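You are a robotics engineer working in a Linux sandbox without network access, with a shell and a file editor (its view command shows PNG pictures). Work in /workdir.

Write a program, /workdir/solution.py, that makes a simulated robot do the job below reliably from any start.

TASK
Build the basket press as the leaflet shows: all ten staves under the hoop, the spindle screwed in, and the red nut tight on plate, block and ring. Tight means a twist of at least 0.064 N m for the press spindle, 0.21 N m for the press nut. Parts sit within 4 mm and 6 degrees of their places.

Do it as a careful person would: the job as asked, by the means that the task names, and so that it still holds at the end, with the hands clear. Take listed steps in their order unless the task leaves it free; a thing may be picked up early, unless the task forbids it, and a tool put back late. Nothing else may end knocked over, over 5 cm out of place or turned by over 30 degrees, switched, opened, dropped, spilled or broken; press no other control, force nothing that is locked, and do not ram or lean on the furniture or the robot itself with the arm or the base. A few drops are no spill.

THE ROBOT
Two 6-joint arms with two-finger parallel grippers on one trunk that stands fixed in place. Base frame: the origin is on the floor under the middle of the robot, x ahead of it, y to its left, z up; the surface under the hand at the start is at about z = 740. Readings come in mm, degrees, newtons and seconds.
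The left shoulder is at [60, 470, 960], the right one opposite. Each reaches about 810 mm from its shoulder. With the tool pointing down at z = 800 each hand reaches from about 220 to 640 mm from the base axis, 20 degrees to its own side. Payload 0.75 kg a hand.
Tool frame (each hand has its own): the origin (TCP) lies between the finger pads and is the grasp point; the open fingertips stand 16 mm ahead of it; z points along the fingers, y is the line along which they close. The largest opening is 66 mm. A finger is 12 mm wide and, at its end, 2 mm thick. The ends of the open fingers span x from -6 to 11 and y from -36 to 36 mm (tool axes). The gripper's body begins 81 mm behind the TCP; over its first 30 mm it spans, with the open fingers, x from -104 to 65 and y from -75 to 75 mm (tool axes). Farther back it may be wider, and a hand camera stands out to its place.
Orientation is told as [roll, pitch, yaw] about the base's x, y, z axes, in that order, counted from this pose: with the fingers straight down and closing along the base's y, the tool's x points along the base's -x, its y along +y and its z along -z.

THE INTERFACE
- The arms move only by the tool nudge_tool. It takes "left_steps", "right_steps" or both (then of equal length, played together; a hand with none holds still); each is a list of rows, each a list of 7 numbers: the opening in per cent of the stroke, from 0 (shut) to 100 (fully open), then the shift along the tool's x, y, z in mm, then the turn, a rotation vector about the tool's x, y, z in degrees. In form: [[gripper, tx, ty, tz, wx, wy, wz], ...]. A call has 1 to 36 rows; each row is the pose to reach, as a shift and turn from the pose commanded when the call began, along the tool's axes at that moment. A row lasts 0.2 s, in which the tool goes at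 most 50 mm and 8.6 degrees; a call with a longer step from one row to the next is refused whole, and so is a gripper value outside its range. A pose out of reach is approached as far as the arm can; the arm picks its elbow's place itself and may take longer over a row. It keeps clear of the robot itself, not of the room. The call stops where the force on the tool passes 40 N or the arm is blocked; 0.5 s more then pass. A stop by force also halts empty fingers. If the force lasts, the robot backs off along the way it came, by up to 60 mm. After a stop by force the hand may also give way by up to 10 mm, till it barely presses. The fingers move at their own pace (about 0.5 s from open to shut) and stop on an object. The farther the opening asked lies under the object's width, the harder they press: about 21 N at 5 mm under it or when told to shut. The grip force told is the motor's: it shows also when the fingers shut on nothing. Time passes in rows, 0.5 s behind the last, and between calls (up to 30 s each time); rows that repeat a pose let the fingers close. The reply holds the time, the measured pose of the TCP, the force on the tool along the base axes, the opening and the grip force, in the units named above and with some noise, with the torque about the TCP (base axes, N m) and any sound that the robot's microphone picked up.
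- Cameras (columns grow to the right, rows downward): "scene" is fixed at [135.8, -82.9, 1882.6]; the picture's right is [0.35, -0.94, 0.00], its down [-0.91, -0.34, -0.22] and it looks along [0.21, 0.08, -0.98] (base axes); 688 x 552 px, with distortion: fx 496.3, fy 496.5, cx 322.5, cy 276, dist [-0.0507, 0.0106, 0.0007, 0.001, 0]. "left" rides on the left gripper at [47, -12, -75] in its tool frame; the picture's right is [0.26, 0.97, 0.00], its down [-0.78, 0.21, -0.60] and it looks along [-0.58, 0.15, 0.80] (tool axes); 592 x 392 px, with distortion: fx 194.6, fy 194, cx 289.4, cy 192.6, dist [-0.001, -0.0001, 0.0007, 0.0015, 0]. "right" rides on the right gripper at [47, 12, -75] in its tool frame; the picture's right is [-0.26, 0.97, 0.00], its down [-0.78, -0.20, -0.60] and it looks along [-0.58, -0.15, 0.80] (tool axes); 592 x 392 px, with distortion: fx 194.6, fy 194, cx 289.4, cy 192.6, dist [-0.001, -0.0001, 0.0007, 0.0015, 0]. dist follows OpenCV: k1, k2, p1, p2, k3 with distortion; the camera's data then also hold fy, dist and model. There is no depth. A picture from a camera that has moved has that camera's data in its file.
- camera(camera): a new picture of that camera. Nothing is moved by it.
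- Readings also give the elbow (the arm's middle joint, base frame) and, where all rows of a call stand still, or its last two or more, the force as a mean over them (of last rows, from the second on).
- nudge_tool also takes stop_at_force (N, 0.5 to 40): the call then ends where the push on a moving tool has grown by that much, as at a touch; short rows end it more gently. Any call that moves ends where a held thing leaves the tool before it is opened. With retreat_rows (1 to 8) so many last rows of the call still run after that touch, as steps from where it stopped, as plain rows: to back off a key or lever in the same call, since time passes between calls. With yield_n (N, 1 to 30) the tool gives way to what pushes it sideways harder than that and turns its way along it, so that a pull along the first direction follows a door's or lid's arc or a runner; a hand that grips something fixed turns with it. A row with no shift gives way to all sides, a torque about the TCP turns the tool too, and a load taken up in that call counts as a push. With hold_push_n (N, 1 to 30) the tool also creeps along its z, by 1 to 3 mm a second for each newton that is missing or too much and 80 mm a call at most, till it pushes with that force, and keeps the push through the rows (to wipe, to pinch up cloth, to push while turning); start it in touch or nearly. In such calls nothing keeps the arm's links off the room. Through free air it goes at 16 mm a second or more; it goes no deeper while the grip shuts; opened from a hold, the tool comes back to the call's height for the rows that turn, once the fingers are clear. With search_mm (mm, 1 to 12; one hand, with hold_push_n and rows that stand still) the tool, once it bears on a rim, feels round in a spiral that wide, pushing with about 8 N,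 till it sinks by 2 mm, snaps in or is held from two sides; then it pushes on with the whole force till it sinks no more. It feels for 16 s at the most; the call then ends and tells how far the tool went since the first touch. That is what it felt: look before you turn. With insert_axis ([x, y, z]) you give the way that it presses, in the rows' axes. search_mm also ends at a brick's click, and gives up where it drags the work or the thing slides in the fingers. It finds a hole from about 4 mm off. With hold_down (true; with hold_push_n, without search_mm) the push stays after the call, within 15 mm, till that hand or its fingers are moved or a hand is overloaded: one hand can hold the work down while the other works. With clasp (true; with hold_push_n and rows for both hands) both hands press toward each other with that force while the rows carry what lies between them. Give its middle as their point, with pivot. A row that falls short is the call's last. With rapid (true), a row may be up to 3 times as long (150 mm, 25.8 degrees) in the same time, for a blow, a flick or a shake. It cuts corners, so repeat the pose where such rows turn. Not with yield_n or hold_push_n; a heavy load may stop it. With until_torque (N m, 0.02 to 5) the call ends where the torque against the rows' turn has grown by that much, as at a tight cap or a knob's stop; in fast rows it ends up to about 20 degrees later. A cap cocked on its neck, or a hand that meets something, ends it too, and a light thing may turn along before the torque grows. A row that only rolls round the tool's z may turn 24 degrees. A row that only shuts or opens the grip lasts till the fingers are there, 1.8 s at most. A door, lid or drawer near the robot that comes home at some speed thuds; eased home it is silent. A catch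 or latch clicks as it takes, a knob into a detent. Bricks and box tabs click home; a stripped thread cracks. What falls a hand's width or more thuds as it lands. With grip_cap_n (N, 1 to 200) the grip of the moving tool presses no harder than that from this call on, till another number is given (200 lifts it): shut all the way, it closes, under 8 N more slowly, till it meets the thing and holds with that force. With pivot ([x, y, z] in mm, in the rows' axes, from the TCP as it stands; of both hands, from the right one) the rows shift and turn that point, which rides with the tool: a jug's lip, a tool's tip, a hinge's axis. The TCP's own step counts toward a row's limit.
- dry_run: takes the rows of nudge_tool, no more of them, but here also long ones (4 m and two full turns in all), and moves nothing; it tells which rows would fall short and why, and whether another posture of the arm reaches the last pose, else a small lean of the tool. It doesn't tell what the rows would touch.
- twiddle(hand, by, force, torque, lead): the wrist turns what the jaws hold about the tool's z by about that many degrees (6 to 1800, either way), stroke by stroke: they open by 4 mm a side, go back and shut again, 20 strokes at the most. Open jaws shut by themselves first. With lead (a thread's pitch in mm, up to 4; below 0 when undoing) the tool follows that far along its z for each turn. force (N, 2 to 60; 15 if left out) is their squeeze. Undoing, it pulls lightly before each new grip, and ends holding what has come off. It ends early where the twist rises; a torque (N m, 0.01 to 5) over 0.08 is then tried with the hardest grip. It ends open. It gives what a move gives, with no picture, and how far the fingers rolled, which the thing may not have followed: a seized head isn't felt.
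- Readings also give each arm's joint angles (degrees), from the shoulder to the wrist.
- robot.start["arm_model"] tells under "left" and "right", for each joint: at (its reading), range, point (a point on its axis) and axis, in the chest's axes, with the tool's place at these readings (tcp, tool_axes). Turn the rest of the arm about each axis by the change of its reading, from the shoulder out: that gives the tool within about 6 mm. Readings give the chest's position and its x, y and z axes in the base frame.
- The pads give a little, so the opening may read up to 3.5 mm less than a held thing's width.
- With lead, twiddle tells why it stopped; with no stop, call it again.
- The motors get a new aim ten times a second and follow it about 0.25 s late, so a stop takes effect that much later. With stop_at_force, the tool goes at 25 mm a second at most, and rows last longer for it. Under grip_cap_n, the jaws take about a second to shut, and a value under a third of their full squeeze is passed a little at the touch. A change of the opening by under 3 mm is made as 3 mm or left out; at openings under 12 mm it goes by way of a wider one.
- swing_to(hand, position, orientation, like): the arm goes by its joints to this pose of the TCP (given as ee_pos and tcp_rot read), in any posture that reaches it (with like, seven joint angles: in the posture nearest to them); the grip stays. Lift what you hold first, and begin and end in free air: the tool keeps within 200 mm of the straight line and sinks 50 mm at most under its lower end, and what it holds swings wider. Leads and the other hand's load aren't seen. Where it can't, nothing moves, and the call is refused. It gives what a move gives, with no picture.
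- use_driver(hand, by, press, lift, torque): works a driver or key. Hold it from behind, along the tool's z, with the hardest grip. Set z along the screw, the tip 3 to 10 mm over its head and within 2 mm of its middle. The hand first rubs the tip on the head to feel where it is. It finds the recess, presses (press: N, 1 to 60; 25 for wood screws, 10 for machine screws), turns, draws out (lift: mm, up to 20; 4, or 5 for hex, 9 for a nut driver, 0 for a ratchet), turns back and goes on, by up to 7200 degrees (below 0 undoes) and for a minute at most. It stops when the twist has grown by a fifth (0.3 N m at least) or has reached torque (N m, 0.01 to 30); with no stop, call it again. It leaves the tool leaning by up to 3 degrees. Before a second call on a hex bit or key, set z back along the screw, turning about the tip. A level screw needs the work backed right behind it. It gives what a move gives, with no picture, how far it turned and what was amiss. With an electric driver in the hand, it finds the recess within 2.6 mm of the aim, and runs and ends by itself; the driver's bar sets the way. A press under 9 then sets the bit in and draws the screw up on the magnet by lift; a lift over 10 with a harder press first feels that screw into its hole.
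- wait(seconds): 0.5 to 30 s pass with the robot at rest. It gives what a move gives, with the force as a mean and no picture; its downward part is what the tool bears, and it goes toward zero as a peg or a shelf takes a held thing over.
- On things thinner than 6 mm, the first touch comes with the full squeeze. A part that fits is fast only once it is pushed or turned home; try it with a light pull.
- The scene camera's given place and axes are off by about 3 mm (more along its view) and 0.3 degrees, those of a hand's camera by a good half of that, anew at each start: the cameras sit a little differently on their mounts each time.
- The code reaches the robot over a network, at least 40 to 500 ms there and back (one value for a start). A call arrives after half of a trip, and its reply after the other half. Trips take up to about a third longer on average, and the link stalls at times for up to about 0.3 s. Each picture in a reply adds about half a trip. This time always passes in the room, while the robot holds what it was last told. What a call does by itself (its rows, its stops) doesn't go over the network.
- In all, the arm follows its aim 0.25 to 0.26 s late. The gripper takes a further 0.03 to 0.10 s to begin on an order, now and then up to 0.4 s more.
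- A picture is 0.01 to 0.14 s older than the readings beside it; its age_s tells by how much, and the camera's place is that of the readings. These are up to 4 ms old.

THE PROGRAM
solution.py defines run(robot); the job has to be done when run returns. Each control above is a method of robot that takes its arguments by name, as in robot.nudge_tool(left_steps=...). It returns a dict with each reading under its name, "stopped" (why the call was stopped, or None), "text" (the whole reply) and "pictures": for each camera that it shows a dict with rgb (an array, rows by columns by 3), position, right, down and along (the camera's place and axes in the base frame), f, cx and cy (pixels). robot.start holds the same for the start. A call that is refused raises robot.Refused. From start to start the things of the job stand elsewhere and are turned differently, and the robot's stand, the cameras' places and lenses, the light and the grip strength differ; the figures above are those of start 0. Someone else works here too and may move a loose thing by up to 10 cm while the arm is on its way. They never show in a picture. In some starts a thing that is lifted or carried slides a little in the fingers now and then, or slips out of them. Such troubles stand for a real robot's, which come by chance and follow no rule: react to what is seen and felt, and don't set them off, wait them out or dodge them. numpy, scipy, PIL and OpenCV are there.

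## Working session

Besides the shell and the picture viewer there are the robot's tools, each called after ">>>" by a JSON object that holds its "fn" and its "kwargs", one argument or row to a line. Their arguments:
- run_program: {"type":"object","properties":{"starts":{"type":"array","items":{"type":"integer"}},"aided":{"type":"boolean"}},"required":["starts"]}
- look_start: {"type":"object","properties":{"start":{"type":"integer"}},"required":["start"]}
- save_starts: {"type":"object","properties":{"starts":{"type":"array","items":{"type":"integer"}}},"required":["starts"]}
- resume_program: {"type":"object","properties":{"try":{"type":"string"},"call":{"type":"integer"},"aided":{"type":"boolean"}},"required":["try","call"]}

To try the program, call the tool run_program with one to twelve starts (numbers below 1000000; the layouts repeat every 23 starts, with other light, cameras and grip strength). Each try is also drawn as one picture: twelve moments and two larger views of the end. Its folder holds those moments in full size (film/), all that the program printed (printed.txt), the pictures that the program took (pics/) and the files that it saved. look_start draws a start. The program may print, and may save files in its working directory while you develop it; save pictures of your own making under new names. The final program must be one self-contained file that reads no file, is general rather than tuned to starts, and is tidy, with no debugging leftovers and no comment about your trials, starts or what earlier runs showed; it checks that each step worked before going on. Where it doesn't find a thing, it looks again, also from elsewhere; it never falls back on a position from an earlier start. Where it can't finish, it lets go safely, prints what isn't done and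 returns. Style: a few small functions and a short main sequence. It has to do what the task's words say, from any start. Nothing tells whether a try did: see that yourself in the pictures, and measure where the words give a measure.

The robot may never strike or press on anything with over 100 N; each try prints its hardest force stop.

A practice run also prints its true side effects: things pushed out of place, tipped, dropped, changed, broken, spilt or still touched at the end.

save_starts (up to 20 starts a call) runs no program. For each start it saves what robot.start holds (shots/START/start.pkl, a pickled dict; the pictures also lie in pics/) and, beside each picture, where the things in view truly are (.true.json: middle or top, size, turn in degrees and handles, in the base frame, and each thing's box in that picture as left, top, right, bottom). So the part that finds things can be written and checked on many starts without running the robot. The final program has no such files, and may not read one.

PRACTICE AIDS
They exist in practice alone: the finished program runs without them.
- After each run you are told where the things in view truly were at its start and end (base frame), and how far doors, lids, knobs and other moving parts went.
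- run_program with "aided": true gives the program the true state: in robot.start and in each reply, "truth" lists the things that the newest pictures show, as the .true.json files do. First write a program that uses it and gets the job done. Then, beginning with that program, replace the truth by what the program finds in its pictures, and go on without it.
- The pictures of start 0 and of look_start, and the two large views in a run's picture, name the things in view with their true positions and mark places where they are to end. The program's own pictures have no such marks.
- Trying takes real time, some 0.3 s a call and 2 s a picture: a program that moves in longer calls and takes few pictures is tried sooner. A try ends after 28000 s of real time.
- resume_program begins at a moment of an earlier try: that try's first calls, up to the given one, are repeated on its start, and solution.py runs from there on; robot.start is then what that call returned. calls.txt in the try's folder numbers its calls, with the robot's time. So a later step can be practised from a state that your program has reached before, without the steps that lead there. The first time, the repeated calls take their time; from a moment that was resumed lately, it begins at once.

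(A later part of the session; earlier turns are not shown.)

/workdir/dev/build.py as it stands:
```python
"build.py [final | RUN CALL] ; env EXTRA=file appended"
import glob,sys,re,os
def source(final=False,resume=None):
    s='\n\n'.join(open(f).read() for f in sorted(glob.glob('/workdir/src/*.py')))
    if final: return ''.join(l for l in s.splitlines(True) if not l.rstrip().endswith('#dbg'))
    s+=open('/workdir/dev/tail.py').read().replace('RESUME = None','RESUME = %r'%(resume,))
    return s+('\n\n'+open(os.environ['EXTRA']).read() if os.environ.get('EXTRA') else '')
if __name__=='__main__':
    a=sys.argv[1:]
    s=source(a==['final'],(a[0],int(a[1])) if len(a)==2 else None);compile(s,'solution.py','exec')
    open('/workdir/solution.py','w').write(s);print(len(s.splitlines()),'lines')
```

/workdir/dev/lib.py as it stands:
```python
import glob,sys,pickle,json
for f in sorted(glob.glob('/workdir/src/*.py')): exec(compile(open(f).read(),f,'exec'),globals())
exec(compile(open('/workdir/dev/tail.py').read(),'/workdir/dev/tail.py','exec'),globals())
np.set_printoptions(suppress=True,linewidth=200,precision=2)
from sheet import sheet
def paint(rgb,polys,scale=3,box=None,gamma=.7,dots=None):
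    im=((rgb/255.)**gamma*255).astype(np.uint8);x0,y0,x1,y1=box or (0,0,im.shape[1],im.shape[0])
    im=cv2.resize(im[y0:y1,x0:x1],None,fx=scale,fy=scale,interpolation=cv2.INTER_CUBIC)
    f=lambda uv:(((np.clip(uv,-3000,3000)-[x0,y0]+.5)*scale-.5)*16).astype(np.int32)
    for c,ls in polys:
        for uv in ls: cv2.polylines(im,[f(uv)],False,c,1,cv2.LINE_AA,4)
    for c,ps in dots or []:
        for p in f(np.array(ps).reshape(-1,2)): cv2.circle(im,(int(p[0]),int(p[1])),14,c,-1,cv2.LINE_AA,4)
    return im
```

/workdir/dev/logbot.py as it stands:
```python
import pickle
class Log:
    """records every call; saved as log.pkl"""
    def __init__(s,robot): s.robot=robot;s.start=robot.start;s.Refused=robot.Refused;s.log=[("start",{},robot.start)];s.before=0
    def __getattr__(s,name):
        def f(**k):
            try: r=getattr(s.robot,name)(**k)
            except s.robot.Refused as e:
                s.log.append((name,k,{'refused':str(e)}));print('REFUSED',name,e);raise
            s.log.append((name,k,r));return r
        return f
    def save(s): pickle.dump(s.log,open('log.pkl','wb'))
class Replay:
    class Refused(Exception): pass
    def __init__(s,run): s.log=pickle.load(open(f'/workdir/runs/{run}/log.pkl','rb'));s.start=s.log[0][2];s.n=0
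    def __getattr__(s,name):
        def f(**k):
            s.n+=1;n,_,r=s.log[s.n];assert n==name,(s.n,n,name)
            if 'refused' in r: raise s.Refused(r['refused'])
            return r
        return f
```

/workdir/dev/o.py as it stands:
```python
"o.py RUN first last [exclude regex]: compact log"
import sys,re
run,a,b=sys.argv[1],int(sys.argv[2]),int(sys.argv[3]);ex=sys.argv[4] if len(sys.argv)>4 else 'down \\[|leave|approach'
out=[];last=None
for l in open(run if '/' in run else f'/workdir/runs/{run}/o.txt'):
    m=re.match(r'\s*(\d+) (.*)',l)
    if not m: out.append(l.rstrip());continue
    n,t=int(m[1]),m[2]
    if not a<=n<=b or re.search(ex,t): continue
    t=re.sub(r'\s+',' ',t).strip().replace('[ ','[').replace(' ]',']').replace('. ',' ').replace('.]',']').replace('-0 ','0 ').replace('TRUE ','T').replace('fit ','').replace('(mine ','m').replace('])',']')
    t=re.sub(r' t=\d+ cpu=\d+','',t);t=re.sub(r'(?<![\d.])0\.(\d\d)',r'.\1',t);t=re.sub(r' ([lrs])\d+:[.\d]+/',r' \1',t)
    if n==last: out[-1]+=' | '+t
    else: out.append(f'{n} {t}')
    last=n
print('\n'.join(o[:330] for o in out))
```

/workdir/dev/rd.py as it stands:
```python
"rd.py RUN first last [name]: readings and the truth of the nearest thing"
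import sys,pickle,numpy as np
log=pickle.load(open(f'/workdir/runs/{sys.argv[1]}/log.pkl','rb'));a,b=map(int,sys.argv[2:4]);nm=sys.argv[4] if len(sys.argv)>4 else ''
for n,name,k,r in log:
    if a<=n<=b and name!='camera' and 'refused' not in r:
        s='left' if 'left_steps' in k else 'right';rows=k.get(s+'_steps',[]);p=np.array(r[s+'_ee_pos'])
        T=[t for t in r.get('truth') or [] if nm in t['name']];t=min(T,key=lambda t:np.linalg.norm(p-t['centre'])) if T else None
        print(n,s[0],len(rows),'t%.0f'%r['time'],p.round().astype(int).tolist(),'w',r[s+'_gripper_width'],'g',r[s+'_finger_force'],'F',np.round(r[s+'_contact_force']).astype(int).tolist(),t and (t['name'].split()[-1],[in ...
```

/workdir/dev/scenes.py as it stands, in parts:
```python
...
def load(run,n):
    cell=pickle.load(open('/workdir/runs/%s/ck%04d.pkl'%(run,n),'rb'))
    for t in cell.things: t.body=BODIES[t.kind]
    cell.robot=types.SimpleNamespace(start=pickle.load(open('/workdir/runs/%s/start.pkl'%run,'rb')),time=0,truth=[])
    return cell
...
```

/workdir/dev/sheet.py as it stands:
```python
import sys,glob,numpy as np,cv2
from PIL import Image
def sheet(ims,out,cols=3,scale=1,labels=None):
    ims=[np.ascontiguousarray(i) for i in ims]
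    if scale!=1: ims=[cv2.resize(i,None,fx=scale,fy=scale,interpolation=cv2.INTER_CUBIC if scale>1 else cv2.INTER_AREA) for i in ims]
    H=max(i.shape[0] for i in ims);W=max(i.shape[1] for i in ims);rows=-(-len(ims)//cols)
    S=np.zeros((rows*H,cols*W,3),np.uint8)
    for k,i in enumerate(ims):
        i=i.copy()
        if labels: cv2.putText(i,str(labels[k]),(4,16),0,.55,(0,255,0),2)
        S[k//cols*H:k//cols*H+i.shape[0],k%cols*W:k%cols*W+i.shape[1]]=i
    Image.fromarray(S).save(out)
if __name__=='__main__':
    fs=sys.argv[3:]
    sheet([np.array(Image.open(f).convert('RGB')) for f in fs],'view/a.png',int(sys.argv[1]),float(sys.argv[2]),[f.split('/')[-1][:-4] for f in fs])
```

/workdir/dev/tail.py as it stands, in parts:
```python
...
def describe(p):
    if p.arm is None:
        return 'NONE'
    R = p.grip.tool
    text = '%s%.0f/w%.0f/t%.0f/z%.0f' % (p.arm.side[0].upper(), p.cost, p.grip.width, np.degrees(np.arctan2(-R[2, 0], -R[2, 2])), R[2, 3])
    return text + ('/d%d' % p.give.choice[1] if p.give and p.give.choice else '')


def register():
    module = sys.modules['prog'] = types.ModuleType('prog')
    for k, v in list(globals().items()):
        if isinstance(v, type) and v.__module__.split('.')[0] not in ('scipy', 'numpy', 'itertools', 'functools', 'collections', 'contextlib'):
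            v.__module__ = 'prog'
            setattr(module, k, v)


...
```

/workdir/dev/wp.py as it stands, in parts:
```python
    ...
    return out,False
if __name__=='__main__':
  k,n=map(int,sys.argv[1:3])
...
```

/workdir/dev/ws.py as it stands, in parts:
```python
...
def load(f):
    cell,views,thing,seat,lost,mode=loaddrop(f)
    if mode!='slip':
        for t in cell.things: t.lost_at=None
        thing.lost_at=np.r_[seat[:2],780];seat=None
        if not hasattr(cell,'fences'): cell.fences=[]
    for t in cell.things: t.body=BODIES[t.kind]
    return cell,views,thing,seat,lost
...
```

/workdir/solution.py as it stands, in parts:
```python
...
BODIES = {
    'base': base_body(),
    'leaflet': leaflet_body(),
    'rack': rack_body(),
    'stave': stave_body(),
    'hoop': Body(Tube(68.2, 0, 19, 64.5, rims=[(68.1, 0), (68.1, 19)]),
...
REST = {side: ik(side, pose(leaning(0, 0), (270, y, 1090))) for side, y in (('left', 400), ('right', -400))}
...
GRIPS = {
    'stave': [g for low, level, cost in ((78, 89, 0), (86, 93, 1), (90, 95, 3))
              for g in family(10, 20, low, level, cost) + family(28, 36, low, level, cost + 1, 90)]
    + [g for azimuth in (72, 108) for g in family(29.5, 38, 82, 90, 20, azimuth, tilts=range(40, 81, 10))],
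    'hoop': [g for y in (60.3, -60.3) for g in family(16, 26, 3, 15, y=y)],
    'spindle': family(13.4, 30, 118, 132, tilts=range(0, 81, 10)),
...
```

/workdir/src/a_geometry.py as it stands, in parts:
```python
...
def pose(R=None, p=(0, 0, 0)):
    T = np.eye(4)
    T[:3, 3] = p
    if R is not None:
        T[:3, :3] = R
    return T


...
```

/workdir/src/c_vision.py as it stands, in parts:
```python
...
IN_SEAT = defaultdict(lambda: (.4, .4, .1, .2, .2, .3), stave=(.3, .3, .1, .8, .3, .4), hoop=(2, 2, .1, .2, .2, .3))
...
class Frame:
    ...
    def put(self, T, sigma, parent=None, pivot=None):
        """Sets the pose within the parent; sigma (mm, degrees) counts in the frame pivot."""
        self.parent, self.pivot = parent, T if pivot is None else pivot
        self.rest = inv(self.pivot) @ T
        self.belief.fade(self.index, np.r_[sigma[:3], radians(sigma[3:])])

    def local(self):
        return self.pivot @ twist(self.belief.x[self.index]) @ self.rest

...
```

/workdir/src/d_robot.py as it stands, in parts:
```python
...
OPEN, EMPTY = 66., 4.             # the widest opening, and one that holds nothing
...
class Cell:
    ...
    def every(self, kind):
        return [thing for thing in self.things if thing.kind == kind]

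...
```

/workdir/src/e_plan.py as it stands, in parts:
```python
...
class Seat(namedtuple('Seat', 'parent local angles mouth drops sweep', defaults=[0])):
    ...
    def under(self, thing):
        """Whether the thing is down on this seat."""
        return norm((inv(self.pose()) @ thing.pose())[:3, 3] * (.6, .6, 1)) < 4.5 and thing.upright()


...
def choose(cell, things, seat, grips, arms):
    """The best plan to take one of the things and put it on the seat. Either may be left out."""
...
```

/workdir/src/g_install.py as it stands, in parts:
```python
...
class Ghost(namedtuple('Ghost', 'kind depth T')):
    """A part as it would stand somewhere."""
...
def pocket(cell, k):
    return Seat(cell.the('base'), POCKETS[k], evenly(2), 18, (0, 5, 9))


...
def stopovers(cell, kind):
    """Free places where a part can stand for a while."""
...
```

```bash
cd /workdir; grep "POCKET\|plan " runs/048_start84/o.txt | cut -c1-90 | head -32 | tr -s ' ' | tr '\n' ';'; echo; python3 dev/o.py 048_start84 605 650 'down' | cut -c1-250; python3 dev/o.py 048_start85 770 800 'leave' | cut -c1-250; python3 dev/rd.py 048_start85 785 801
```

```text
 45 POCKET 0 t=197 cpu=55; 45 plan stave L6/w10/t40/z97/d0 to [560.5 -14.6 782.3] t=197 cpu=58; 86 plan stave R5/w28/t40/z97/d0 to seat t=288 cpu=62; 128 POCKET 1 t=374 cpu=67; 128 plan stave L12/w10/t50/z108/d0 to seat t=374 cpu=68; 166 POCKET 2 t=460 cpu=73; 166 plan stave L6/w10/t40/z97/d0 to seat t=460 cpu=73; 196 POCKET 3 t=525 cpu=77; 196 plan stave L13/w28/t40/z109/d9 to seat t=525 cpu=82; 235 POCKET 4 t=599 cpu=86; 235 plan stave L12/w28/t30/z109/d9 to seat t=599 cpu=88; 263 POCKET 9 t=658 cpu=96; 263 plan stave L1/w10/t20/z96/d0 to [503.7 106.3 749.5] t=658 cpu=104; 302 plan stave R9/w10/t50/z108/d0 to seat t=734 cpu=107; 351 POCKET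 8 t=831 cpu=112; 351 plan stave L5/w28/t30/z105/d0 to [501.6 108.3 749.4] t=831 cpu=122; 385 plan stave L6/w10/t50/z104/d0 to [ 497.4 -100.8 782.4] t=913 cpu=140; 424 plan stave R2/w10/t20/z96/d0 to seat t=1010 cpu=147; 432 POCKET 6 t=1042 cpu=156; 432 POCKET 5 t=1042 cpu=156; 432 plan stave L3/w28/t30/z97/d0 to [502.5 106.7 749.3] t=1042 cpu=168; 468 plan stave L11/w10/t50/z104/d9 to seat t=1126 cpu=172; 516 POCKET 8 t=1214 cpu=180; 516 plan stave L5/w28/t30/z105/d0 to [498.9 108.2 749.3] t=1214 cpu=187; 561 plan stave R16/w10/t50/z108/d0 to seat t=1303 cpu=200; 609 POCKET 7 t=1404 cpu=206; 609 plan stave L3/w28/t30/z97/d0 to [498.6 110.6 749.2] t=1404 cpu=214; 647 POCKET 7 t=1503 cpu=230; 650 POCKET 7 t=1533 cpu=244; 653 POCKET 7 t=1566 cpu=259; 656 POCKET 7 t=1595 cpu=271; 659 POCKET 7 t=1624 cpu=284;
606 leave right [-1.7 -21.1 45.3]
609 base 9 .84* r289 l289 | guess stave .77* .77 | placed [0 0 0 0.2 -0.1 0.1] | POCKET 7 | plan stave L3/w28/t30/z97/d0 to [498.6 110.6 749.2]
612 approach left [-22.3 11.5 43.3]
614 rack 2 .83* l300
616 rack 2 .85* l324
621 gripped 26.9 miss [0 -0.1 -0.4] [0 -0.1 -0.1]
622 leave left [0 0 36]
624 stave 1 .88* l83 | in hand [1.3 0 -0.5 0 0.1 0.4] | approach left [0 0 12]
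626 rack 1 .71* .77 l431 | stave 1 .86* l82
628 rack 1 .75* l463 | stave 1 .92* l83 | align [0.9 -1.9 -1.2 -0.4 0 -0.4]
639 rack 1 .76* l497 | stave 1 .46* .93* l70 | height 2.2 owed 10.9
641 leave left [-21.7 11.1 43.7]
643 rack 1 .71* .71 l426 | guess stave .56* .70* | placed [0.7 0.1 2.5 -3.9 0.6 -0] | TROUBLE neither hand can bring the stave to its place
647 rack 2 .81* l542 | stave 1 .76* l54 | POCKET 7 | TROUBLE neither hand can bring the stave to its place
650 rack 2 .82* l545 | stave 1 .81* l54 | POCKET 7 | TROUBLE neither hand can bring the stave to its place
770 pulled [-1.8 -2.6 11.3] [4 4.4 -1.5]
774 base 12 .76* r368 l294 | spindle 1 .47* .53 .56* l13 | align [-4 -1 -2.9 0 0.7 -0]
779 base 12 .76* r365 l294 | spindle 1 .59* .53 l12 | align [-1.8 -0.9 -0.2 0.2 0.7 0.1]
782 down [1.2 0.6 2.7] 0.0 [6.6 2.6 1.2]
783 down [1.6 2 2.7] 3.7 [6 3 2.7]
784 down [2.3 3.1 2.8] 7.5 [3.4 2 4.6]
785 down [3.5 5.3 2.6] 11.1 [5.9 3.3 6.8]
787 pulled [-1.8 -1.2 14.4] [-4 -5.4 -1.7]
791 base 12 .77* r362 l293 | spindle 1 .35* .61* l13 | align [-11.2 0.6 -0.7 0.9 4.1 0.2]
795 REPLY nudge_tool stopped in row 2 (right hand): the held thing left the tool; the commanded pose is now the measured one [] | TROUBLE the spindle slipped from the fingers
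798 REFUSED nudge_tool row 1 steps farther than a row can; nothing moved | TROUBLE a move was refused: row 1 steps farther than a row can; nothing moved
799 REFUSED nudge_tool row 1 steps farther than a row can; nothing moved | TROUBLE a move was refused: row 1 steps farther than a row can; nothing moved
800 REFUSED nudge_tool row 1 steps farther than a row can; nothing moved | TROUBLE a move was refused: row 1 steps farther than a row can; nothing moved
785 r 3 t1454 [596, -11, 916] w 12.9 g 22.8 F [6, 3, 7] None 
786 r 11 t1457 [599, -14, 920] w 12.9 g 23.2 F [-2, -4, 5] None 
787 r 9 t1459 [597, -15, 935] w 12.9 g 23.3 F [-4, -5, -2] None 
788 r 2 t1460 [597, -15, 935] w 12.9 g 22.7 F [-4, -5, -2] None 
789 r 21 t1465 [594, -16, 920] w 12.9 g 23.0 F [-6, -3, -2] None 
792 r 5 t1468 [601, -9, 912] w 12.9 g 23.4 F [3, 2, -1] None 
793 r 4 t1469 [594, -8, 917] w 10.0 g 23.4 F [-4, -2, -7] None 
794 r 5 t1470 [595, -4, 915] w 9.6 g 22.8 F [-7, -5, -1] None 
795 r 2 t1472 [604, -16, 973] w 0.0 g 16.1 F [2, 2, 1] None stopped in row 2 (right hand): the held thing left the tool;
796 r 3 t1474 [603, -17, 962] w 10.0 g 0.1 F [3, 2, 1] None 
797 l 24 t1479 [270, 399, 1089] w 65.9 g 0.0 F [1, -1, 0] None 
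798 r 36 t1482 [594, -56, 982] w 10.0 g 0.1 F [7, 4, 1] None 
799 r 36 t1484 [588, -82, 1007] w 10.0 g 0.1 F [16, 9, 5] None 
800 r 36 t1486 [577, -113, 1048] w 10.0 g 0.1 F [15, 8, 7] None 
801 r 36 t1488 [560, -148, 1096] w 10.0 g 0.1 F [10, 5, 4] None 
```

View /workdir/runs/048_start84/film.png

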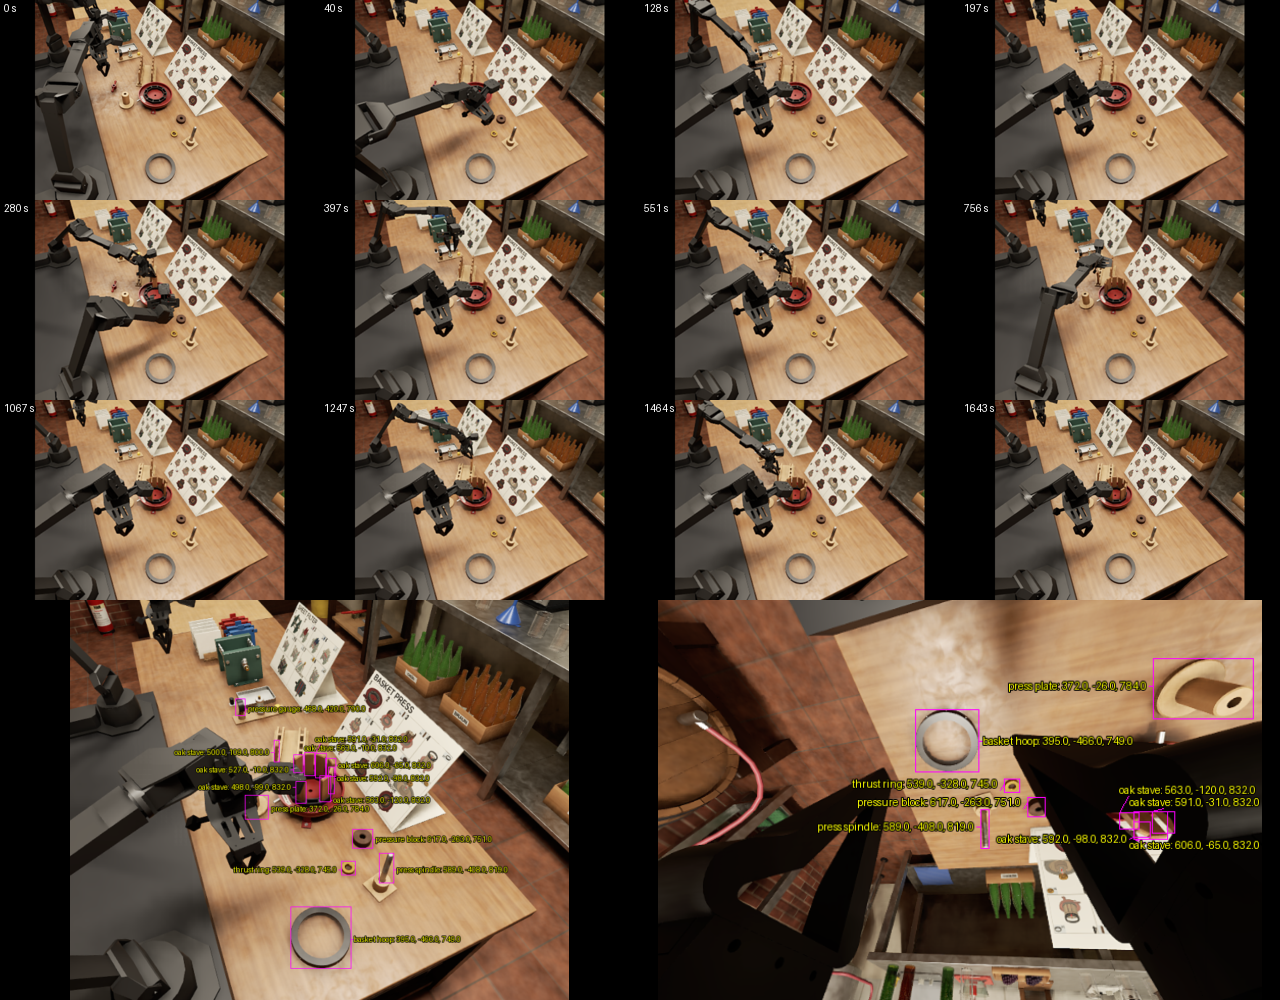

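```bash
cd /workdir; python3 dev/o.py 048_start85 735 770 'leave' | cut -c1-250; python3 - <<'E'
import pickle,re
L=pickle.load(open(f'/workdir/runs/048_start85/log.pkl','rb'))
for n,name,k,r in L:
    if n in (789,792,793,794,795,796,798,799,800) and 'text' in r:
        rows=k['right_steps']
        print(n,r['right_joint angles'],[l for l in r['text'].split('\n') if not re.match(r'(left|right|chest|time)',l)],[round(x,1) for x in rows[0]],[round(x,1) for x in rows[-1]])
E
```

```text
737 gripped 12.9 miss [0.3 0 0.9] [0.7 -0.1 -0.4]
740 spindle 1 .75* r43 | in hand [0.8 -0.1 0.9 0.5 0.6 -0.6]
745 base 18 .73* r423 l407 | spindle 1 .81* l32 | shown [-0.5 -0.1 0.1 0.6 0.5 -0.8]
747 approach right [0 0 12]
750 base 12 .75* r348 | spindle 1 .83* r41
755 base 12 .76* r355 l297 | spindle 1 .47* .53 .50 l13 | align [1.2 -2 6.5 -0.2 -0.4 0.4]
760 base 12 .76* r383 l297 | spindle 1 .50* .55 .48 l18 | align [-1.1 0.8 -0.1 -0.1 -0.5 0.3]
764 down [1.7 0.9 7.4] 1.8 [3.6 3.7 -1.6]
765 down [-2.1 1.6 7.4] 2.8 [-2 -1.3 -1.5]
766 down [0.7 0.5 8.7] 5.1 [-1 -0.7 -2.2]
767 down [2.7 1.3 7.7] 9.2 [3.6 1.9 -1]
769 pulled [-1.3 -2.9 5.3] [-1.7 -3.4 -2.8]
770 pulled [-1.8 -2.6 11.3] [4 4.4 -1.5]
789 [31.7, 60.1, 0.0, 30.5, 38.3, 58.5, -55.3] [] [0.0, -7.5, -1.2, -2.7, -3.2, -0.3, -1.8] [0.0, 15.1, -1.2, 9.5, -55.1, 2.1, -45.1]
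792 [32.0, 68.8, 0.0, 14.8, 35.5, 64.1, -49.5] [] [0.0, -7.9, -0.2, 1.5, 0.0, 0.0, 0.0] [0.0, -15.0, -2.0, 8.3, 0.0, 0.0, 0.0]
793 [32.5, 68.4, 0.0, 14.0, 34.4, 65.9, -48.0] [] [0.0, -1.8, 0.3, -0.9, 0.0, 0.0, 0.0] [0.0, -7.7, 1.2, -4.0, 0.0, 0.0, 0.0]
794 [32.6, 69.6, 0.0, 12.3, 34.8, 65.7, -47.5] [] [0.0, 5.2, -1.0, 6.3, 0.0, 0.0, 0.0] [0.0, 15.1, -4.8, 16.0, 0.0, 0.0, 0.0]
795 [30.8, 67.1, 0.0, 8.5, 37.0, 67.7, -49.1] ['stopped in row 2 (right hand): the held thing left the tool; the commanded pose is now the measured one'] [0.0, -8.5, -1.5, -16.2, 0.9, -3.1, -1.1] [0.0, -9.2, -1.8, -24.6, 1.4, -5.4, -1.9]
796 [30.8, 67.1, 0.0, 9.9, 37.0, 67.8, -49.0] [] [15.2, 0.0, 0.0, 0.0, 0.0, 0.0, 0.0] [15.2, 0.0, 0.0, 0.0, 0.0, 0.0, 0.0]
798 [29.2, 63.4, 0.0, 9.2, 31.2, 78.8, -36.3] [] [15.2, 1.3, -0.8, -10.3, -0.2, 1.9, 2.0] [15.2, 94.9, 134.5, -343.2, 20.5, 36.2, 53.6]
799 [28.1, 61.0, 0.0, 7.3, 28.1, 85.8, -28.5] [] [15.2, -4.0, 0.1, -16.9, 0.7, 0.7, 1.3] [15.2, 171.0, 131.2, -304.8, 22.5, 27.1, 50.6]
800 [26.9, 56.1, 0.0, 7.0, 25.0, 92.8, -20.5] [] [15.2, -2.1, 0.6, -16.5, 0.8, 0.6, 1.3] [15.2, 201.2, 107.9, -266.0, 21.7, 23.0, 46.8]
```

```bash
cd /workdir/dev; cat > y14.py <<'E'
from lib import *
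import lib,sys
register()
def load(run,n):
    cell=pickle.load(open('/workdir/runs/%s/ck%04d.pkl'%(run,n),'rb'))
    for t in cell.things: t.body=BODIES[t.kind]
    cell.robot=types.SimpleNamespace(start={},time=0,truth=[])
    return cell
if __name__=='__main__':
  for n in (643,):
    cell=load('048_start84',n)
    for arm in cell.arms: arm.link.q=REST[arm.side].copy();arm.opening=arm.width=OPEN
    things=[t for t in cell.every('stave') if t not in cell.fitted];seat=pocket(cell,7)
    print([t.pose()[:3,3].round() for t in things])
    G=GRIPS['stave']
    for arm in cell.arms:
        p=choose(cell,things,None,G,[arm]);print(arm.side,'take',p.cost,p.arm and describe(p._replace(give=None)) if 0 else '')
        p=choose(cell,[],seat,G,[arm]);print(arm.side,'give',p.cost)
        for s in stopovers(cell,'stave'):
            g=[Ghost('stave',s.mouth,s.pose())]
            print('  ',s.pose()[:3,3].round(),'take %.0f'%choose(cell,g,None,G,[arm]).cost,'both %.0f'%choose(cell,g,seat,G,[arm]).cost)
    for k in (5,6,8,9):
        t=[t for t in cell.fitted if pocket(cell,k).under(t)]
        a=choose(cell,t,seat,G,cell.arms);old=t[0].local();t[0].put(seat.local,IN_SEAT['stave'],seat.parent)
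        b=choose(cell,things,pocket(cell,k),G,cell.arms);c=choose(cell,[],pocket(cell,k),G,cell.arms[:1]);t[0].put(old,IN_SEAT['stave'],seat.parent)
        print(k,'shuffle %.0f then %.0f (left ideal %.0f)'%(a.cost,b.cost,c.cost))
E
export OMP_NUM_THREADS=1 OPENBLAS_NUM_THREADS=1; python3 y14.py; cd ..; python3 dev/o.py 048_start84 420 432 'down' | cut -c1-250
```

```text
[array([498., 108., 749.])]
left take 2.28348534139817 
left give 60.0
   [570.  73. 749.] take 1 both 60
   [589. 110. 749.] take 1 both 60
   [607. 148. 749.] take 1 both 60
   [626. 186. 749.] take 1 both 60
   [645. 223. 749.] take 1 both 60
   [517. 146. 749.] take 0 both 60
   [536. 184. 749.] take 0 both 60
   [555. 221. 749.] take 0 both 60
   [573. 259. 749.] take 0 both 60
   [ 526. -121.  782.] take 60 both 60
right take 60.0 
right give 0.165560676229201
   [570.  73. 749.] take 60 both 60
   [589. 110. 749.] take 60 both 60
   [607. 148. 749.] take 60 both 60
   [626. 186. 749.] take 60 both 60
   [645. 223. 749.] take 60 both 60
   [517. 146. 749.] take 60 both 60
   [536. 184. 749.] take 60 both 60
   [555. 221. 749.] take 60 both 60
   [573. 259. 749.] take 60 both 60
   [ 526. -121.  782.] take 0 both 0
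5 shuffle 1 then 9 (left ideal 6)
6 shuffle 1 then 8 (left ideal 4)
8 shuffle 1 then 60 (left ideal 60)
9 shuffle 3 then 60 (left ideal 60)
420 base 7 .84* l370 r281 | stave 1 .89* l69 | stave 1 .80* r39 | height 2.0 owed 0.0
421 leave left [0 0 36]
424 base 7 .81* l418 r310 | guess stave .79* .90* | placed [0 -0.1 -0.9 0.2 0.2 -0.2] | plan stave R2/w10/t20/z96/d0 to seat
428 approach right None | TROUBLE no room for the right hand
432 stave 1 .88* r47 | POCKET 6 | POCKET 5 | plan stave L3/w28/t30/z97/d0 to [502.5 106.7 749.3]
```

```bash
cd /workdir; python3 - <<'E'
import pickle,re
L=pickle.load(open(f'/workdir/runs/048_start85/log.pkl','rb'))
for n,name,k,r in L:
    if n in (798,799) and 'text' in r: print(n,[l for l in r['text'].split('\n') if not re.match(r'(left_|right_|chest|time)',l)],r['stopped'])
E
grep -h "REPLY" runs/04[4578]*/o.txt | sed 's/^ *[0-9]* *//; s/[0-9]\+/N/g' | cut -c1-150 | sort | uniq -c | sort -rn | head; grep "plan spindle" runs/04[4578]*/o.txt | grep seat | sed 's/runs.04._start//; s/.o.txt: *[0-9]* plan spindle//; s/to seat.*//' | tr '\n' ' '; python3 dev/o.py 048_start86 1 2000 | grep -B6 -A3 "out of the" | cut -c1-220
```

```text
798 ['right hand out of reach, approached as far as the arm can: row 7 (row 7: joint 3 at its end (1 is at the shoulder); short by 10.0 mm and 2.0 degrees)', "right joints allow a turn about the tool's z of: [210.0, -140.0]"] None
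799 ['right hand out of reach, approached as far as the arm can: row 5 (row 5: joint 3 at its end (1 is at the shoulder); short by 10.0 mm and 2.0 degrees)', "right joints allow a turn about the tool's z of: [200.0, -140.0]"] None
      7 REPLY nudge_tool stopped in row N (left hand): the arm was blocked (hand on something outside); the commanded pose is now the measured one []
      6 REPLY nudge_tool stopped in row N (right hand): the held thing left the tool; the commanded pose is now the measured one []
      6 REPLY nudge_tool stopped in row N (left hand): the force on the tool passed its limit at N N (the readings are from after the stop); the commanded pos
      2 REPLY nudge_tool stopped in row N (right hand): the held thing left the tool; the commanded pose is now the measured one ['heard: thud']
      1 REPLY nudge_tool stopped in row N (right hand): the force on the tool passed its limit at N N (the readings are from after the stop); the commanded po
      1 REPLY nudge_tool stopped in row N (right hand): the arm was blocked (hand on something outside); the commanded pose is now the measured one []
      1 REPLY nudge_tool stopped in row N (left hand): the held thing left the tool; the commanded pose is now the measured one []
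      1 REPLY nudge_tool stopped in row N (left hand): the held thing left the tool; the commanded pose is now the measured one ['heard: thud']
46 L1/w13/t40/z137/d0  48 R5/w13/t50/z136/d0  49 R9/w13/t50/z136/d0  51 R4/w13/t50/z136/d0  52 L1/w13/t40/z137/d0  53 L1/w13/t40/z137/d0  55 R12/w13/t50/z136/d0  56 L0/w13/t20/z136/d0  58 R1/w13/t40/z137/d0  59 R6/w13/t50/z136/d0  61 R0/w13/t30/z137/d0  62 R7/w13/t50/z136/d0  62 R13/w13/t50/z136/d0  63 L0/w13/t30/z137/d0  65 R10/w13/t50/z136/d0  66 L0/w13/t30/z137/d0  67 R0/w13/t20/z136/d0  68 R12/w13/t50/z136/d0  69 L1/w13/t40/z137/d0  70 L1/w13/t40/z137/d0  71 R5/w13/t50/z136/d0  72 R8/w13/t50/z136/d0  73 L0/w13/t30/z137/d0  74 R4/w13/t50/z136/d0  75 L1/w13/t40/z137/d0  76 L1/w13/t40/z137/d0  77 R0/w13/t30/z137/d0  78 R13/w13/t50/z136/d0  78 L1/w13/t40/z137/d0  79 L0/w13/t20/z136/d0  80 R0/w13/t30/z137/d0  81 R1/w13/t40/z137/d0  81 R3/w13/t50/z136/d0  82 R7/w13/t50/z136/d0  83 L1/w13/t40/z137/d0  85 R8/w13/t50/z136/d0  86 L0/w13/t30/z137/d0  87 R6/w13/t50/z136/d0  87 R12/w13/t50/z136/d0  88 R11/w13/t50/z136/d0  89 L0/w13/t30/z137/d0  90 R0/w13/t20/z136/d0  91 L1/w13/t40/z137/d0  848 base 18 .68* .68 r57 | ring 1 .87* r70
850 ring 1 .88* r55
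856 gripped 34.6 miss [0.9 -0.3 0] [-0.3 0.1 0.1]
859 ring 1 .87* r50 | in hand [-0.1 0.2 0.1 0.1 0.3 -0.1]
861 base 15 .89* r276 | ring 1 .87* r50
866 base 15 .84* r335 l252 | ring 1 .42* .51* .90* r55 | ring 1 .67* l13 | align [-1.4 0 -8.7 -1.6 -14.9 0.2]
869 TROUBLE a place is out of the right arm's reach
874 base 18 .76* r201 l340 | ring 1 .88* r59 | ring 1 .70* l15 | shown [4.4 0.8 -2.6 1.4 -16.4 -1.9]
877 base 18 .63* .63 r57 | ring 1 .84* r59
883 base 18 .67* .69 r29 l294 | ring 1 .89* r58 | ring 1 .62* l8 | align [0.2 -1 -0.6 -0.3 -0.5 -0.2]
```

```bash
cd /workdir; python3 - <<'E'
import pickle,glob
for d in sorted(glob.glob('/workdir/runs/04[4578]*/log.pkl')):
    x=[n for n,name,k,r in pickle.load(open(d,'rb')) if 'out of reach' in r.get('text','')]
    if x: print(d.split('/')[-2],x)
E
for s in 81 87; do n=$(grep -m1 "plan spindle.*seat" runs/048_start$s/o.txt | awk '{print $1}'); python3 dev/o.py 048_start$s $((n+10)) $((n+105)) 'leave|approach|gripped|in hand' | sed 's/base [0-9]* [^|]*| //' | cut -c1-130 | awk '{printf "%s ; ", $0} /pulled|TROUBLE/ {print ""}' | head -9; echo; done
```

```text
044_start56 [477]
045_start62 [748, 749, 750]
048_start85 [792, 794, 798, 799, 800, 801, 802, 803]
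603 spindle 1 .86* r46 ; 607 spindle 1 .63* .68 l45 | shown [-2.1 -0.2 -0.8 0.2 4.2 -0.2] ; 610 spindle 1 .85* r47 ; 615 spindle 1 .26* .53* .58 l14 | align [3.1 -0.1 -0.7 0 -1.5 0] ; 620 spindle 1 .47* .47 .42 l14 | align [0.8 -0.4 1.5 0 -1.8 -0.1] ; 624 down [0.1 -0.1 2.9] 1.8 [5.2 4 0] ; 625 down [1.4 1.3 3.1] 5.9 [5.6 3.7 3.2] ; 626 down [2.8 2.9 3.3] 10.2 [3.7 3.1 5.7] ; 628 pulled [2.3 -7 15.6] [-4 -5.2 -2.3] ; 
632 spindle 1 .20* .40* .48 l16 | align [4.3 1.9 -0.4 0.1 -1.8 0.2] ; 637 spindle 1 .40* .45 .53* l14 | align [-1.1 1 -0.5 0.7 0.6 0.3] ; 641 down [1.3 0.5 7.9] 4.9 [3.1 0.5 -1.4] ; 642 down [-0.3 0.5 7.3] 5.3 [-2.5 -2.5 -1] ; 643 down [1.1 1 5.1] 8.2 [-1.7 -0.8 -0.8] ; 644 down [2.5 2.1 2] 1.9 [0.5 -0.2 -0.3] ; 645 down [3 3.2 1.9] 4.7 [1 -0.6 1.4] ; 646 down [3.8 5.6 2] 7.7 [1.7 1.2 6.7] ; 647 down [4.9 7.4 2.1] 10.8 [1.9 1.1 6.9] ; 649 pulled [2.5 -5.2 18] [-3.2 -3.7 -2.8] ; 
653 spindle 1 .25* .47* .47 l14 | align [-2.5 2.9 0.6 0.4 -1.1 -0.1] ; 658 spindle 1 .42* .50 .50 l15 | align [-0.2 -1.2 0.2 0.8 -0.9 -0.2] ; 662 down [1.5 -0.3 6.9] 0.5 [0.4 0.7 -0.7] ; 663 down [-0.7 1.1 6.3] 0.9 [1.9 2.3 -1.3] ; 664 down [0.8 -1.1 5.4] 1.1 [1.7 1.5 -1.9] ; 665 down [-0.4 0.7 4.7] 1.4 [-5.5 -3.9 -0.8] ; 666 down [-0.3 1 3.4] 5.0 [2.1 1 -1.3] ; 667 down [0.3 1.5 1.8] 7.8 [-4.9 -3.1 -0.4] ; 668 down [2 3.5 2] 10.8 [1.5 1.7 2.5] ; 670 pulled [-0.8 -2.4 15.3] [-3.2 -4.7 -1.9] ; 
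674 spindle 1 .33* .44* .37 l14 | align [-6.9 1.4 2.2 0.2 1.3 0.2] ; 679 spindle 1 .44* .61* l13 | align [1.3 0.6 0.5 0.1 0.5 0.3] ; 683 down [-0.3 -1.7 6] 0.0 [3.2 2 -0.9] ; 684 down [0.6 2.7 7.9] 2.9 [-5.4 -4.3 -1.6] ; 685 down [-2.6 -4.1 6.2] 2.2 [-1.4 -1.4 -2.9] ; 686 down [-0.4 2.3 5.5] 2.5 [-5.6 -3.7 -2.5] ; 687 down [1.1 2.9 3.9] 5.9 [-2.6 -2 0.4] ; 688 down [2 5.7 4] 10.9 [-2.5 -2.4 2.9] ; 690 pulled [0.5 -5.4 9.7] [-3.2 -3.7 -2] ; 
691 pulled [0.7 -5.8 19.5] [-3.6 -4.4 -1.9] ; 
695 spindle 1 .33* .37 .37 l14 | align [-3.7 1.8 0.6 0.4 0.8 0] ; 
636 spindle 1 .85* r42 ; 641 spindle 1 .70* .61 l49 | shown [-0.8 -0.2 0 0.6 0.3 -0.8] ; 645 spindle 1 .76* r41 ; 650 spindle 1 .42* .47 .47 l14 | align [-2 3 3.5 0.3 0.6 0.1] ; 655 spindle 1 .16* .42* .47 l14 | align [-10.1 0.7 3.9 0.4 4.3 0.2] ; 661 spindle 1 .53* .58 .53 l14 | align [-4.7 0.5 -1.2 0.3 1.1 -0.3] ; 666 spindle 1 .42* .47 .47 l14 | align [-1.7 3.2 -0.9 0.1 1.1 -0.4] ; 671 spindle 1 .40* .53* .42 l14 | align [-6.5 1.9 -2.4 -0.1 3.1 -0.3] ; 674 down [2.3 1.3 6.1] 2.2 [-2.8 -2.7 -0.8] ; 675 down [0.1 -1.1 4] 0.0 [-3.1 -1.9 -1.3] ; 676 down [1.8 3.8 3.5] 4.5 [6.2 3.7 3.1] ; 677 down [2.6 5.9 3.1] 8.6 [4 2.5 6.1] ; 678 down [2.4 5.9 3] 12.6 [-3.4 -1.7 4.6] ; 680 pulled [-3.1 -0.8 13.8] [0.3 0.6 -2.7] ; 
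684 spindle 1 .37* .37 .48* l16 | TROUBLE the spindle has turned in the fingers ; 
689 spindle 1 .67* .61 l49 | shown [-0.6 -1.2 3.6 -2 15.6 2.2] ; 692 holder 1 .00* .00 .00 None | spindle 1 .83* r43 ; 698 holder 1 .71* .81* None l54 | spindle 1 .45* .48 .67* l28 | align [-0.9 -3.2 1.4 -1.9 -0.1 -3.6] ; 704 holder 1 .73* None l55 | spindle 1 .58* .58 l28 | align [-1.8 4.5 4.7 0.6 0.8 0.2] ; 709 holder 1 .80* None l54 | spindle 1 .55* .55 .55 l28 | align [-0.1 2.3 0.2 1.2 0.3 0.7] ; 713 down [0.3 -0.4 34.9] 0.0 [-5.5 0.5 0] ; 714 down [2.3 0.2 31.4] 1.5 [0.7 -0.3 0] ; 715 down [2.3 0.3 26.1] 0.0 [-0.9 -0.1 -0.9] ; 716 down [2.2 0.3 21.7] 0.6 [0.9 0.2 0.3] ; 717 down [1.5 0.3 8.7] 0.0 [-0.8 0.1 -1.4] ; 718 down [1.7 0.7 1.9] 2.9 [-0.5 -0.5 3.2] ; 719 down [1.8 0.8 1.9] 5.8 [-0.3 -0.4 5.1] ; 720 down [2.1 1.1 1.8] 8.6 [-2.3 -0.2 7.3] ; 721 down [2.9 1.9 1.7] 11.3 [-3 -0.6 9.7] ; 723 holder 1 .78* None l53 | spindle 1 .57* .48 l18 | height 1.5 owed 11.3 ; 
```

```bash
cd /workdir; for d in runs/045_start*; do n=$(grep -m1 "plan spindle.*seat" $d/o.txt | awk '{print $1}'); echo $d $(grep -m1 "plan spindle.*seat" $d/o.txt | awk '{print $4}'); python3 dev/o.py $(basename $d) $((n+10)) $((n+60)) 'leave|approach|gripped|in hand|down' | grep "align\|pulled" | sed 's/base [0-9]* [^|]*| //' | cut -c1-170 | head -4; done; grep -n -B2 -A12 "^def truth" dev/tail.py dev/logbot.py dev/build.py 2>/dev/null | head -30
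```

```text
runs/045_start61 R0/w13/t30/z137/d0
919 spindle 1 .32* .47* .59* l12 | align [2.1 1.5 -4.1 0.5 -0.3 -0.1] T[545 -65 855] yaw -14 tilt 0 m[-1.2 -0.8 1.3]
924 spindle 1 .63* .55 l15 | align [-1.2 -3.3 -0.7 0.4 -0.4 0.1] T[548 -70 858] yaw -15 tilt 1 m[-2 -1.3 1.7]
927 spindle 1 .60* .60 l15 | align [-0.4 -0.1 0.4 0.4 -0.4 0.1] T[545 -67 859] yaw -15 tilt 1 m[-1.3 -1.9 1.8]
932 pulled [-0.5 -0.1 0.6] [1.2 -0.1 -12] T[545 -65 854] yaw -88 tilt 0 m[-2.1 -3.3 0.9]
runs/045_start62 R7/w13/t50/z136/d0
728 spindle 1 .15* .58* l14 | align [-3.7 -1.4 1.8 -0.4 0.2 -0.5] T[595 -18 861] yaw 73 tilt 0 m[4.6 -2.2 1.3]
733 spindle 1 .50* .50 .50 l15 | align [0.1 1.9 -0.8 -0.8 -0.2 0] T[592 -14 859] yaw 74 tilt 1 m[4.8 -2 0.7]
743 pulled [-5.7 5 17.8] [-3.1 -3.1 -2] T[576 -21 871] yaw 14 tilt 18 m[22.2 2.2 -3.2]
747 spindle 1 .26* .28 .68* l14 | align [-35.1 5.9 -1.5 1.7 14.8 -0] T[588 -33 857] yaw 84 tilt 17 m[3.7 1.5 -0.5]
runs/045_start63 L0/w13/t30/z137/d0
501 spindle 1 .40* .53* .53 r10 | align [1.1 -0.6 -1.6 0 -0.8 -0.1] T[545 85 855] yaw 103 tilt 0 m[1.7 -3.5 3.7]
511 pulled [-0.6 0.7 2.6] [0.4 0.3 -18] T[545 85 854] yaw 32 tilt 0 m[1.4 -2 5.2]
runs/045_start65 R10/w13/t50/z136/d0
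560 spindle 1 .40* .57* l16 | align [-0.9 -0.5 -4.3 -0.2 0.5 -0.2] T[545 35 855] yaw -163 tilt 0 m[-2.8 1.8 1]
567 pulled [-1.6 -0.2 1.2] [7.6 4.9 -13.4] T[545 35 854] yaw 129 tilt 0 m[-4.1 3.2 1.8]
runs/045_start66 L0/w13/t30/z137/d0
487 spindle 1 .46* .57* r9 | align [0.4 -1.1 -3.7 -0.2 -0.5 -0.3] T[545 85 855] yaw -46 tilt 0 m[-5 0.7 1.7]
496 pulled [-1.5 4.3 6.2] [3.5 -3.7 -14.1] T[545 85 854] yaw -119 tilt 0 m[-7.7 5.4 7.4]
runs/045_start67 R0/w13/t20/z136/d0
496 spindle 1 .44* .33 .67* l13 | align [-11.9 1.9 -3.2 1 7.7 -0.3] T[544 -169 856] yaw -19 tilt 8 m[2.3 6.4 0.7]
502 spindle 1 .22* .28 .55* l15 | align [-21 2.8 0.3 1.4 8.7 -0.2] T[542 -177 857] yaw -26 tilt 12 m[1.9 6.9 3]
508 spindle 1 .26* .39* .53* l12 | align [-0.5 2.4 -4.3 0.6 1.7 -0.1] T[545 -167 855] yaw -27 tilt 5 m[1.2 8.4 1.2]
513 spindle 1 .37* .47* .37 l14 | align [-2.1 -0.5 1.5 0.1 2.3 -0.2] T[547 -166 861] yaw -27 tilt 5 m[1.2 6 1]
dev/tail.py-23-
dev/tail.py-24-
dev/tail.py:25:def truth(cell, thing):
dev/tail.py-26-    name = dict(ring='thrust', holder='spindle', rack='stave holder', stave='oak').get(thing.kind, thing.kind)
dev/tail.py-27-    c = tf(thing.pose(), thing.body.middle)
dev/tail.py-28-    found = [t for t in cell.robot.truth if name in t['name']]
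dev/tail.py-29-    if not found:
dev/tail.py-30-        return ''
dev/tail.py-31-    t = min(found, key=lambda t: norm(t['centre'] - c))
dev/tail.py-32-    return 'TRUE %s yaw %.0f tilt %s (mine %s)' % (np.array(t['centre']), t['yaw'], t['tilt'], c - t['centre'])
dev/tail.py-33-
dev/tail.py-34-
dev/tail.py-35-def describe(p):
dev/tail.py-36-    if p.arm is None:
dev/tail.py-37-        return 'NONE'
```

```bash
cd /workdir; cat dev/x_one.py; cat dev/build.py; cat dev/tail.py | sed -n 1,22p; sed -n 38,200p dev/tail.py; grep -n "IN_HAND\|^SEEN\|^IN_SEAT" src/c_vision.py src/f_survey.py | head
```

```text
class Done(BaseException):
    pass


_install, _run = install, run


def install(cell, kind, seat):
    _install(cell, kind, seat)
    raise Done


def run(robot):
    try:
        _run(robot)
    except Done:
        pass
"build.py [final | RUN CALL] ; env EXTRA=file appended"
import glob,sys,re,os
def source(final=False,resume=None):
    s='\n\n'.join(open(f).read() for f in sorted(glob.glob('/workdir/src/*.py')))
    if final: return ''.join(l for l in s.splitlines(True) if not l.rstrip().endswith('#dbg'))
    s+=open('/workdir/dev/tail.py').read().replace('RESUME = None','RESUME = %r'%(resume,))
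    return s+('\n\n'+open(os.environ['EXTRA']).read() if os.environ.get('EXTRA') else '')
if __name__=='__main__':
    a=sys.argv[1:]
    s=source(a==['final'],(a[0],int(a[1])) if len(a)==2 else None);compile(s,'solution.py','exec')
    open('/workdir/solution.py','w').write(s);print(len(s.splitlines()),'lines')


# ================================================================ development only
import pickle, sys, types, time, os, traceback
np.set_printoptions(suppress=True, linewidth=200, precision=1)
RESUME = None
OUT, LOG = [], []


def say(*a):
    if not OUT:
        OUT.append(open('o.txt', 'w'))
    print('%4d' % LOG[0].n if LOG else '', *a, file=OUT[0], flush=True)


def err(A, B):
    E = inv(B) @ A
    return np.r_[E[:3, 3], np.degrees(rotvec(E[:3, :3]))]


def now(cell):
    return 't=%.0f cpu=%.0f' % (cell.robot.time, time.process_time())
    R = p.grip.tool
    text = '%s%.0f/w%.0f/t%.0f/z%.0f' % (p.arm.side[0].upper(), p.cost, p.grip.width, np.degrees(np.arctan2(-R[2, 0], -R[2, 2])), R[2, 3])
    return text + ('/d%d' % p.give.choice[1] if p.give and p.give.choice else '')


def register():
    module = sys.modules['prog'] = types.ModuleType('prog')
    for k, v in list(globals().items()):
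        if isinstance(v, type) and v.__module__.split('.')[0] not in ('scipy', 'numpy', 'itertools', 'functools', 'collections', 'contextlib'):
            v.__module__ = 'prog'
            setattr(module, k, v)


def mark(cell, undone=None):
    if undone is not None:
        cell.undone = undone
    robot, cell.robot = cell.robot, None
    register()
    pickle.dump(cell, open('ck%04d.pkl' % robot.n, 'wb'))
    cell.robot = robot
    robot.save()
    return now(cell)


def resumed(cell, undone):
    if RESUME:
        register()
        robot, cell = cell.robot, pickle.load(open('/workdir/runs/%s/ck%04d.pkl' % RESUME, 'rb'))
        cell.robot, robot.n, undone = robot, RESUME[1], cell.undone
        for thing in cell.things:
            thing.body = BODIES[thing.kind]
        for arm in cell.arms:
            if arm.held and not getattr(arm.held, 'grip', None):
                arm.held.grip = cell.failed_grips[-1]
        cell.mended = not cell.work
    return cell, undone


class Log:
    def __init__(s, robot):
        s.robot, s.start, s.Refused, s.n, s.time, s.truth = robot, dict(robot.start), robot.Refused, 0, 0, []
        if RESUME:
            s.start = pickle.load(open('/workdir/runs/%s/start.pkl' % RESUME[0], 'rb'))
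        pickle.dump(s.start, open('start.pkl', 'wb'))
        s.log = []

    def __getattr__(s, name):
        def call(**k):
            try:
                r = getattr(s.robot, name)(**k)
            except s.robot.Refused as e:
                s.log.append((s.n, name, k, {'refused': str(e)}))
                say('REFUSED', name, e)
                raise
            s.n += 1
            s.time, s.truth = r.get('time', s.time), r.get('truth') or s.truth
            for cam, p in r.get('pictures', {}).items():
                p['tag'] = (cam, s.n)
            s.log.append((s.n, name, k, {**r, 'pictures': {c: {**p, 'rgb': None} for c, p in r.get('pictures', {}).items()}}))
            odd = [l for l in r.get('text', '').split('\n') if l and not l.startswith(('left', 'right', 'time', 'chest', 'taken', 'stops so far'))]
            if odd or r.get('stopped'):
                say('  REPLY', name, r.get('stopped'), [l for l in odd if l != r.get('stopped')])
            return r
        return call

    def save(s):
        pickle.dump(s.log, open('log.pkl', 'wb'))


job = run


def run(robot):
    LOG[:] = [Log(robot)]
    try:
        job(LOG[0])
    except Exception:
        say(traceback.format_exc())
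        raise
    finally:
        say('END t=%.0f cpu=%.0f' % (LOG[0].time, time.process_time()))
        LOG[0].save()
src/c_vision.py:4:SEEN = .45                        # the share of a thing's edges that proves it to be there
src/c_vision.py:7:ON_TABLE, IN_HAND = (2.5, 2.5, .1, .05, .05, 2), (1.2, .3, 1.2, .5, 1.5, .5)
src/c_vision.py:8:IN_SEAT = defaultdict(lambda: (.4, .4, .1, .2, .2, .3), stave=(.3, .3, .1, .8, .3, .4), hoop=(2, 2, .1, .2, .2, .3))
src/c_vision.py:81:        sigma = IN_HAND if isinstance(self.parent, Linkage) else IN_SEAT[self.kind] if self.parent else ON_TABLE
```

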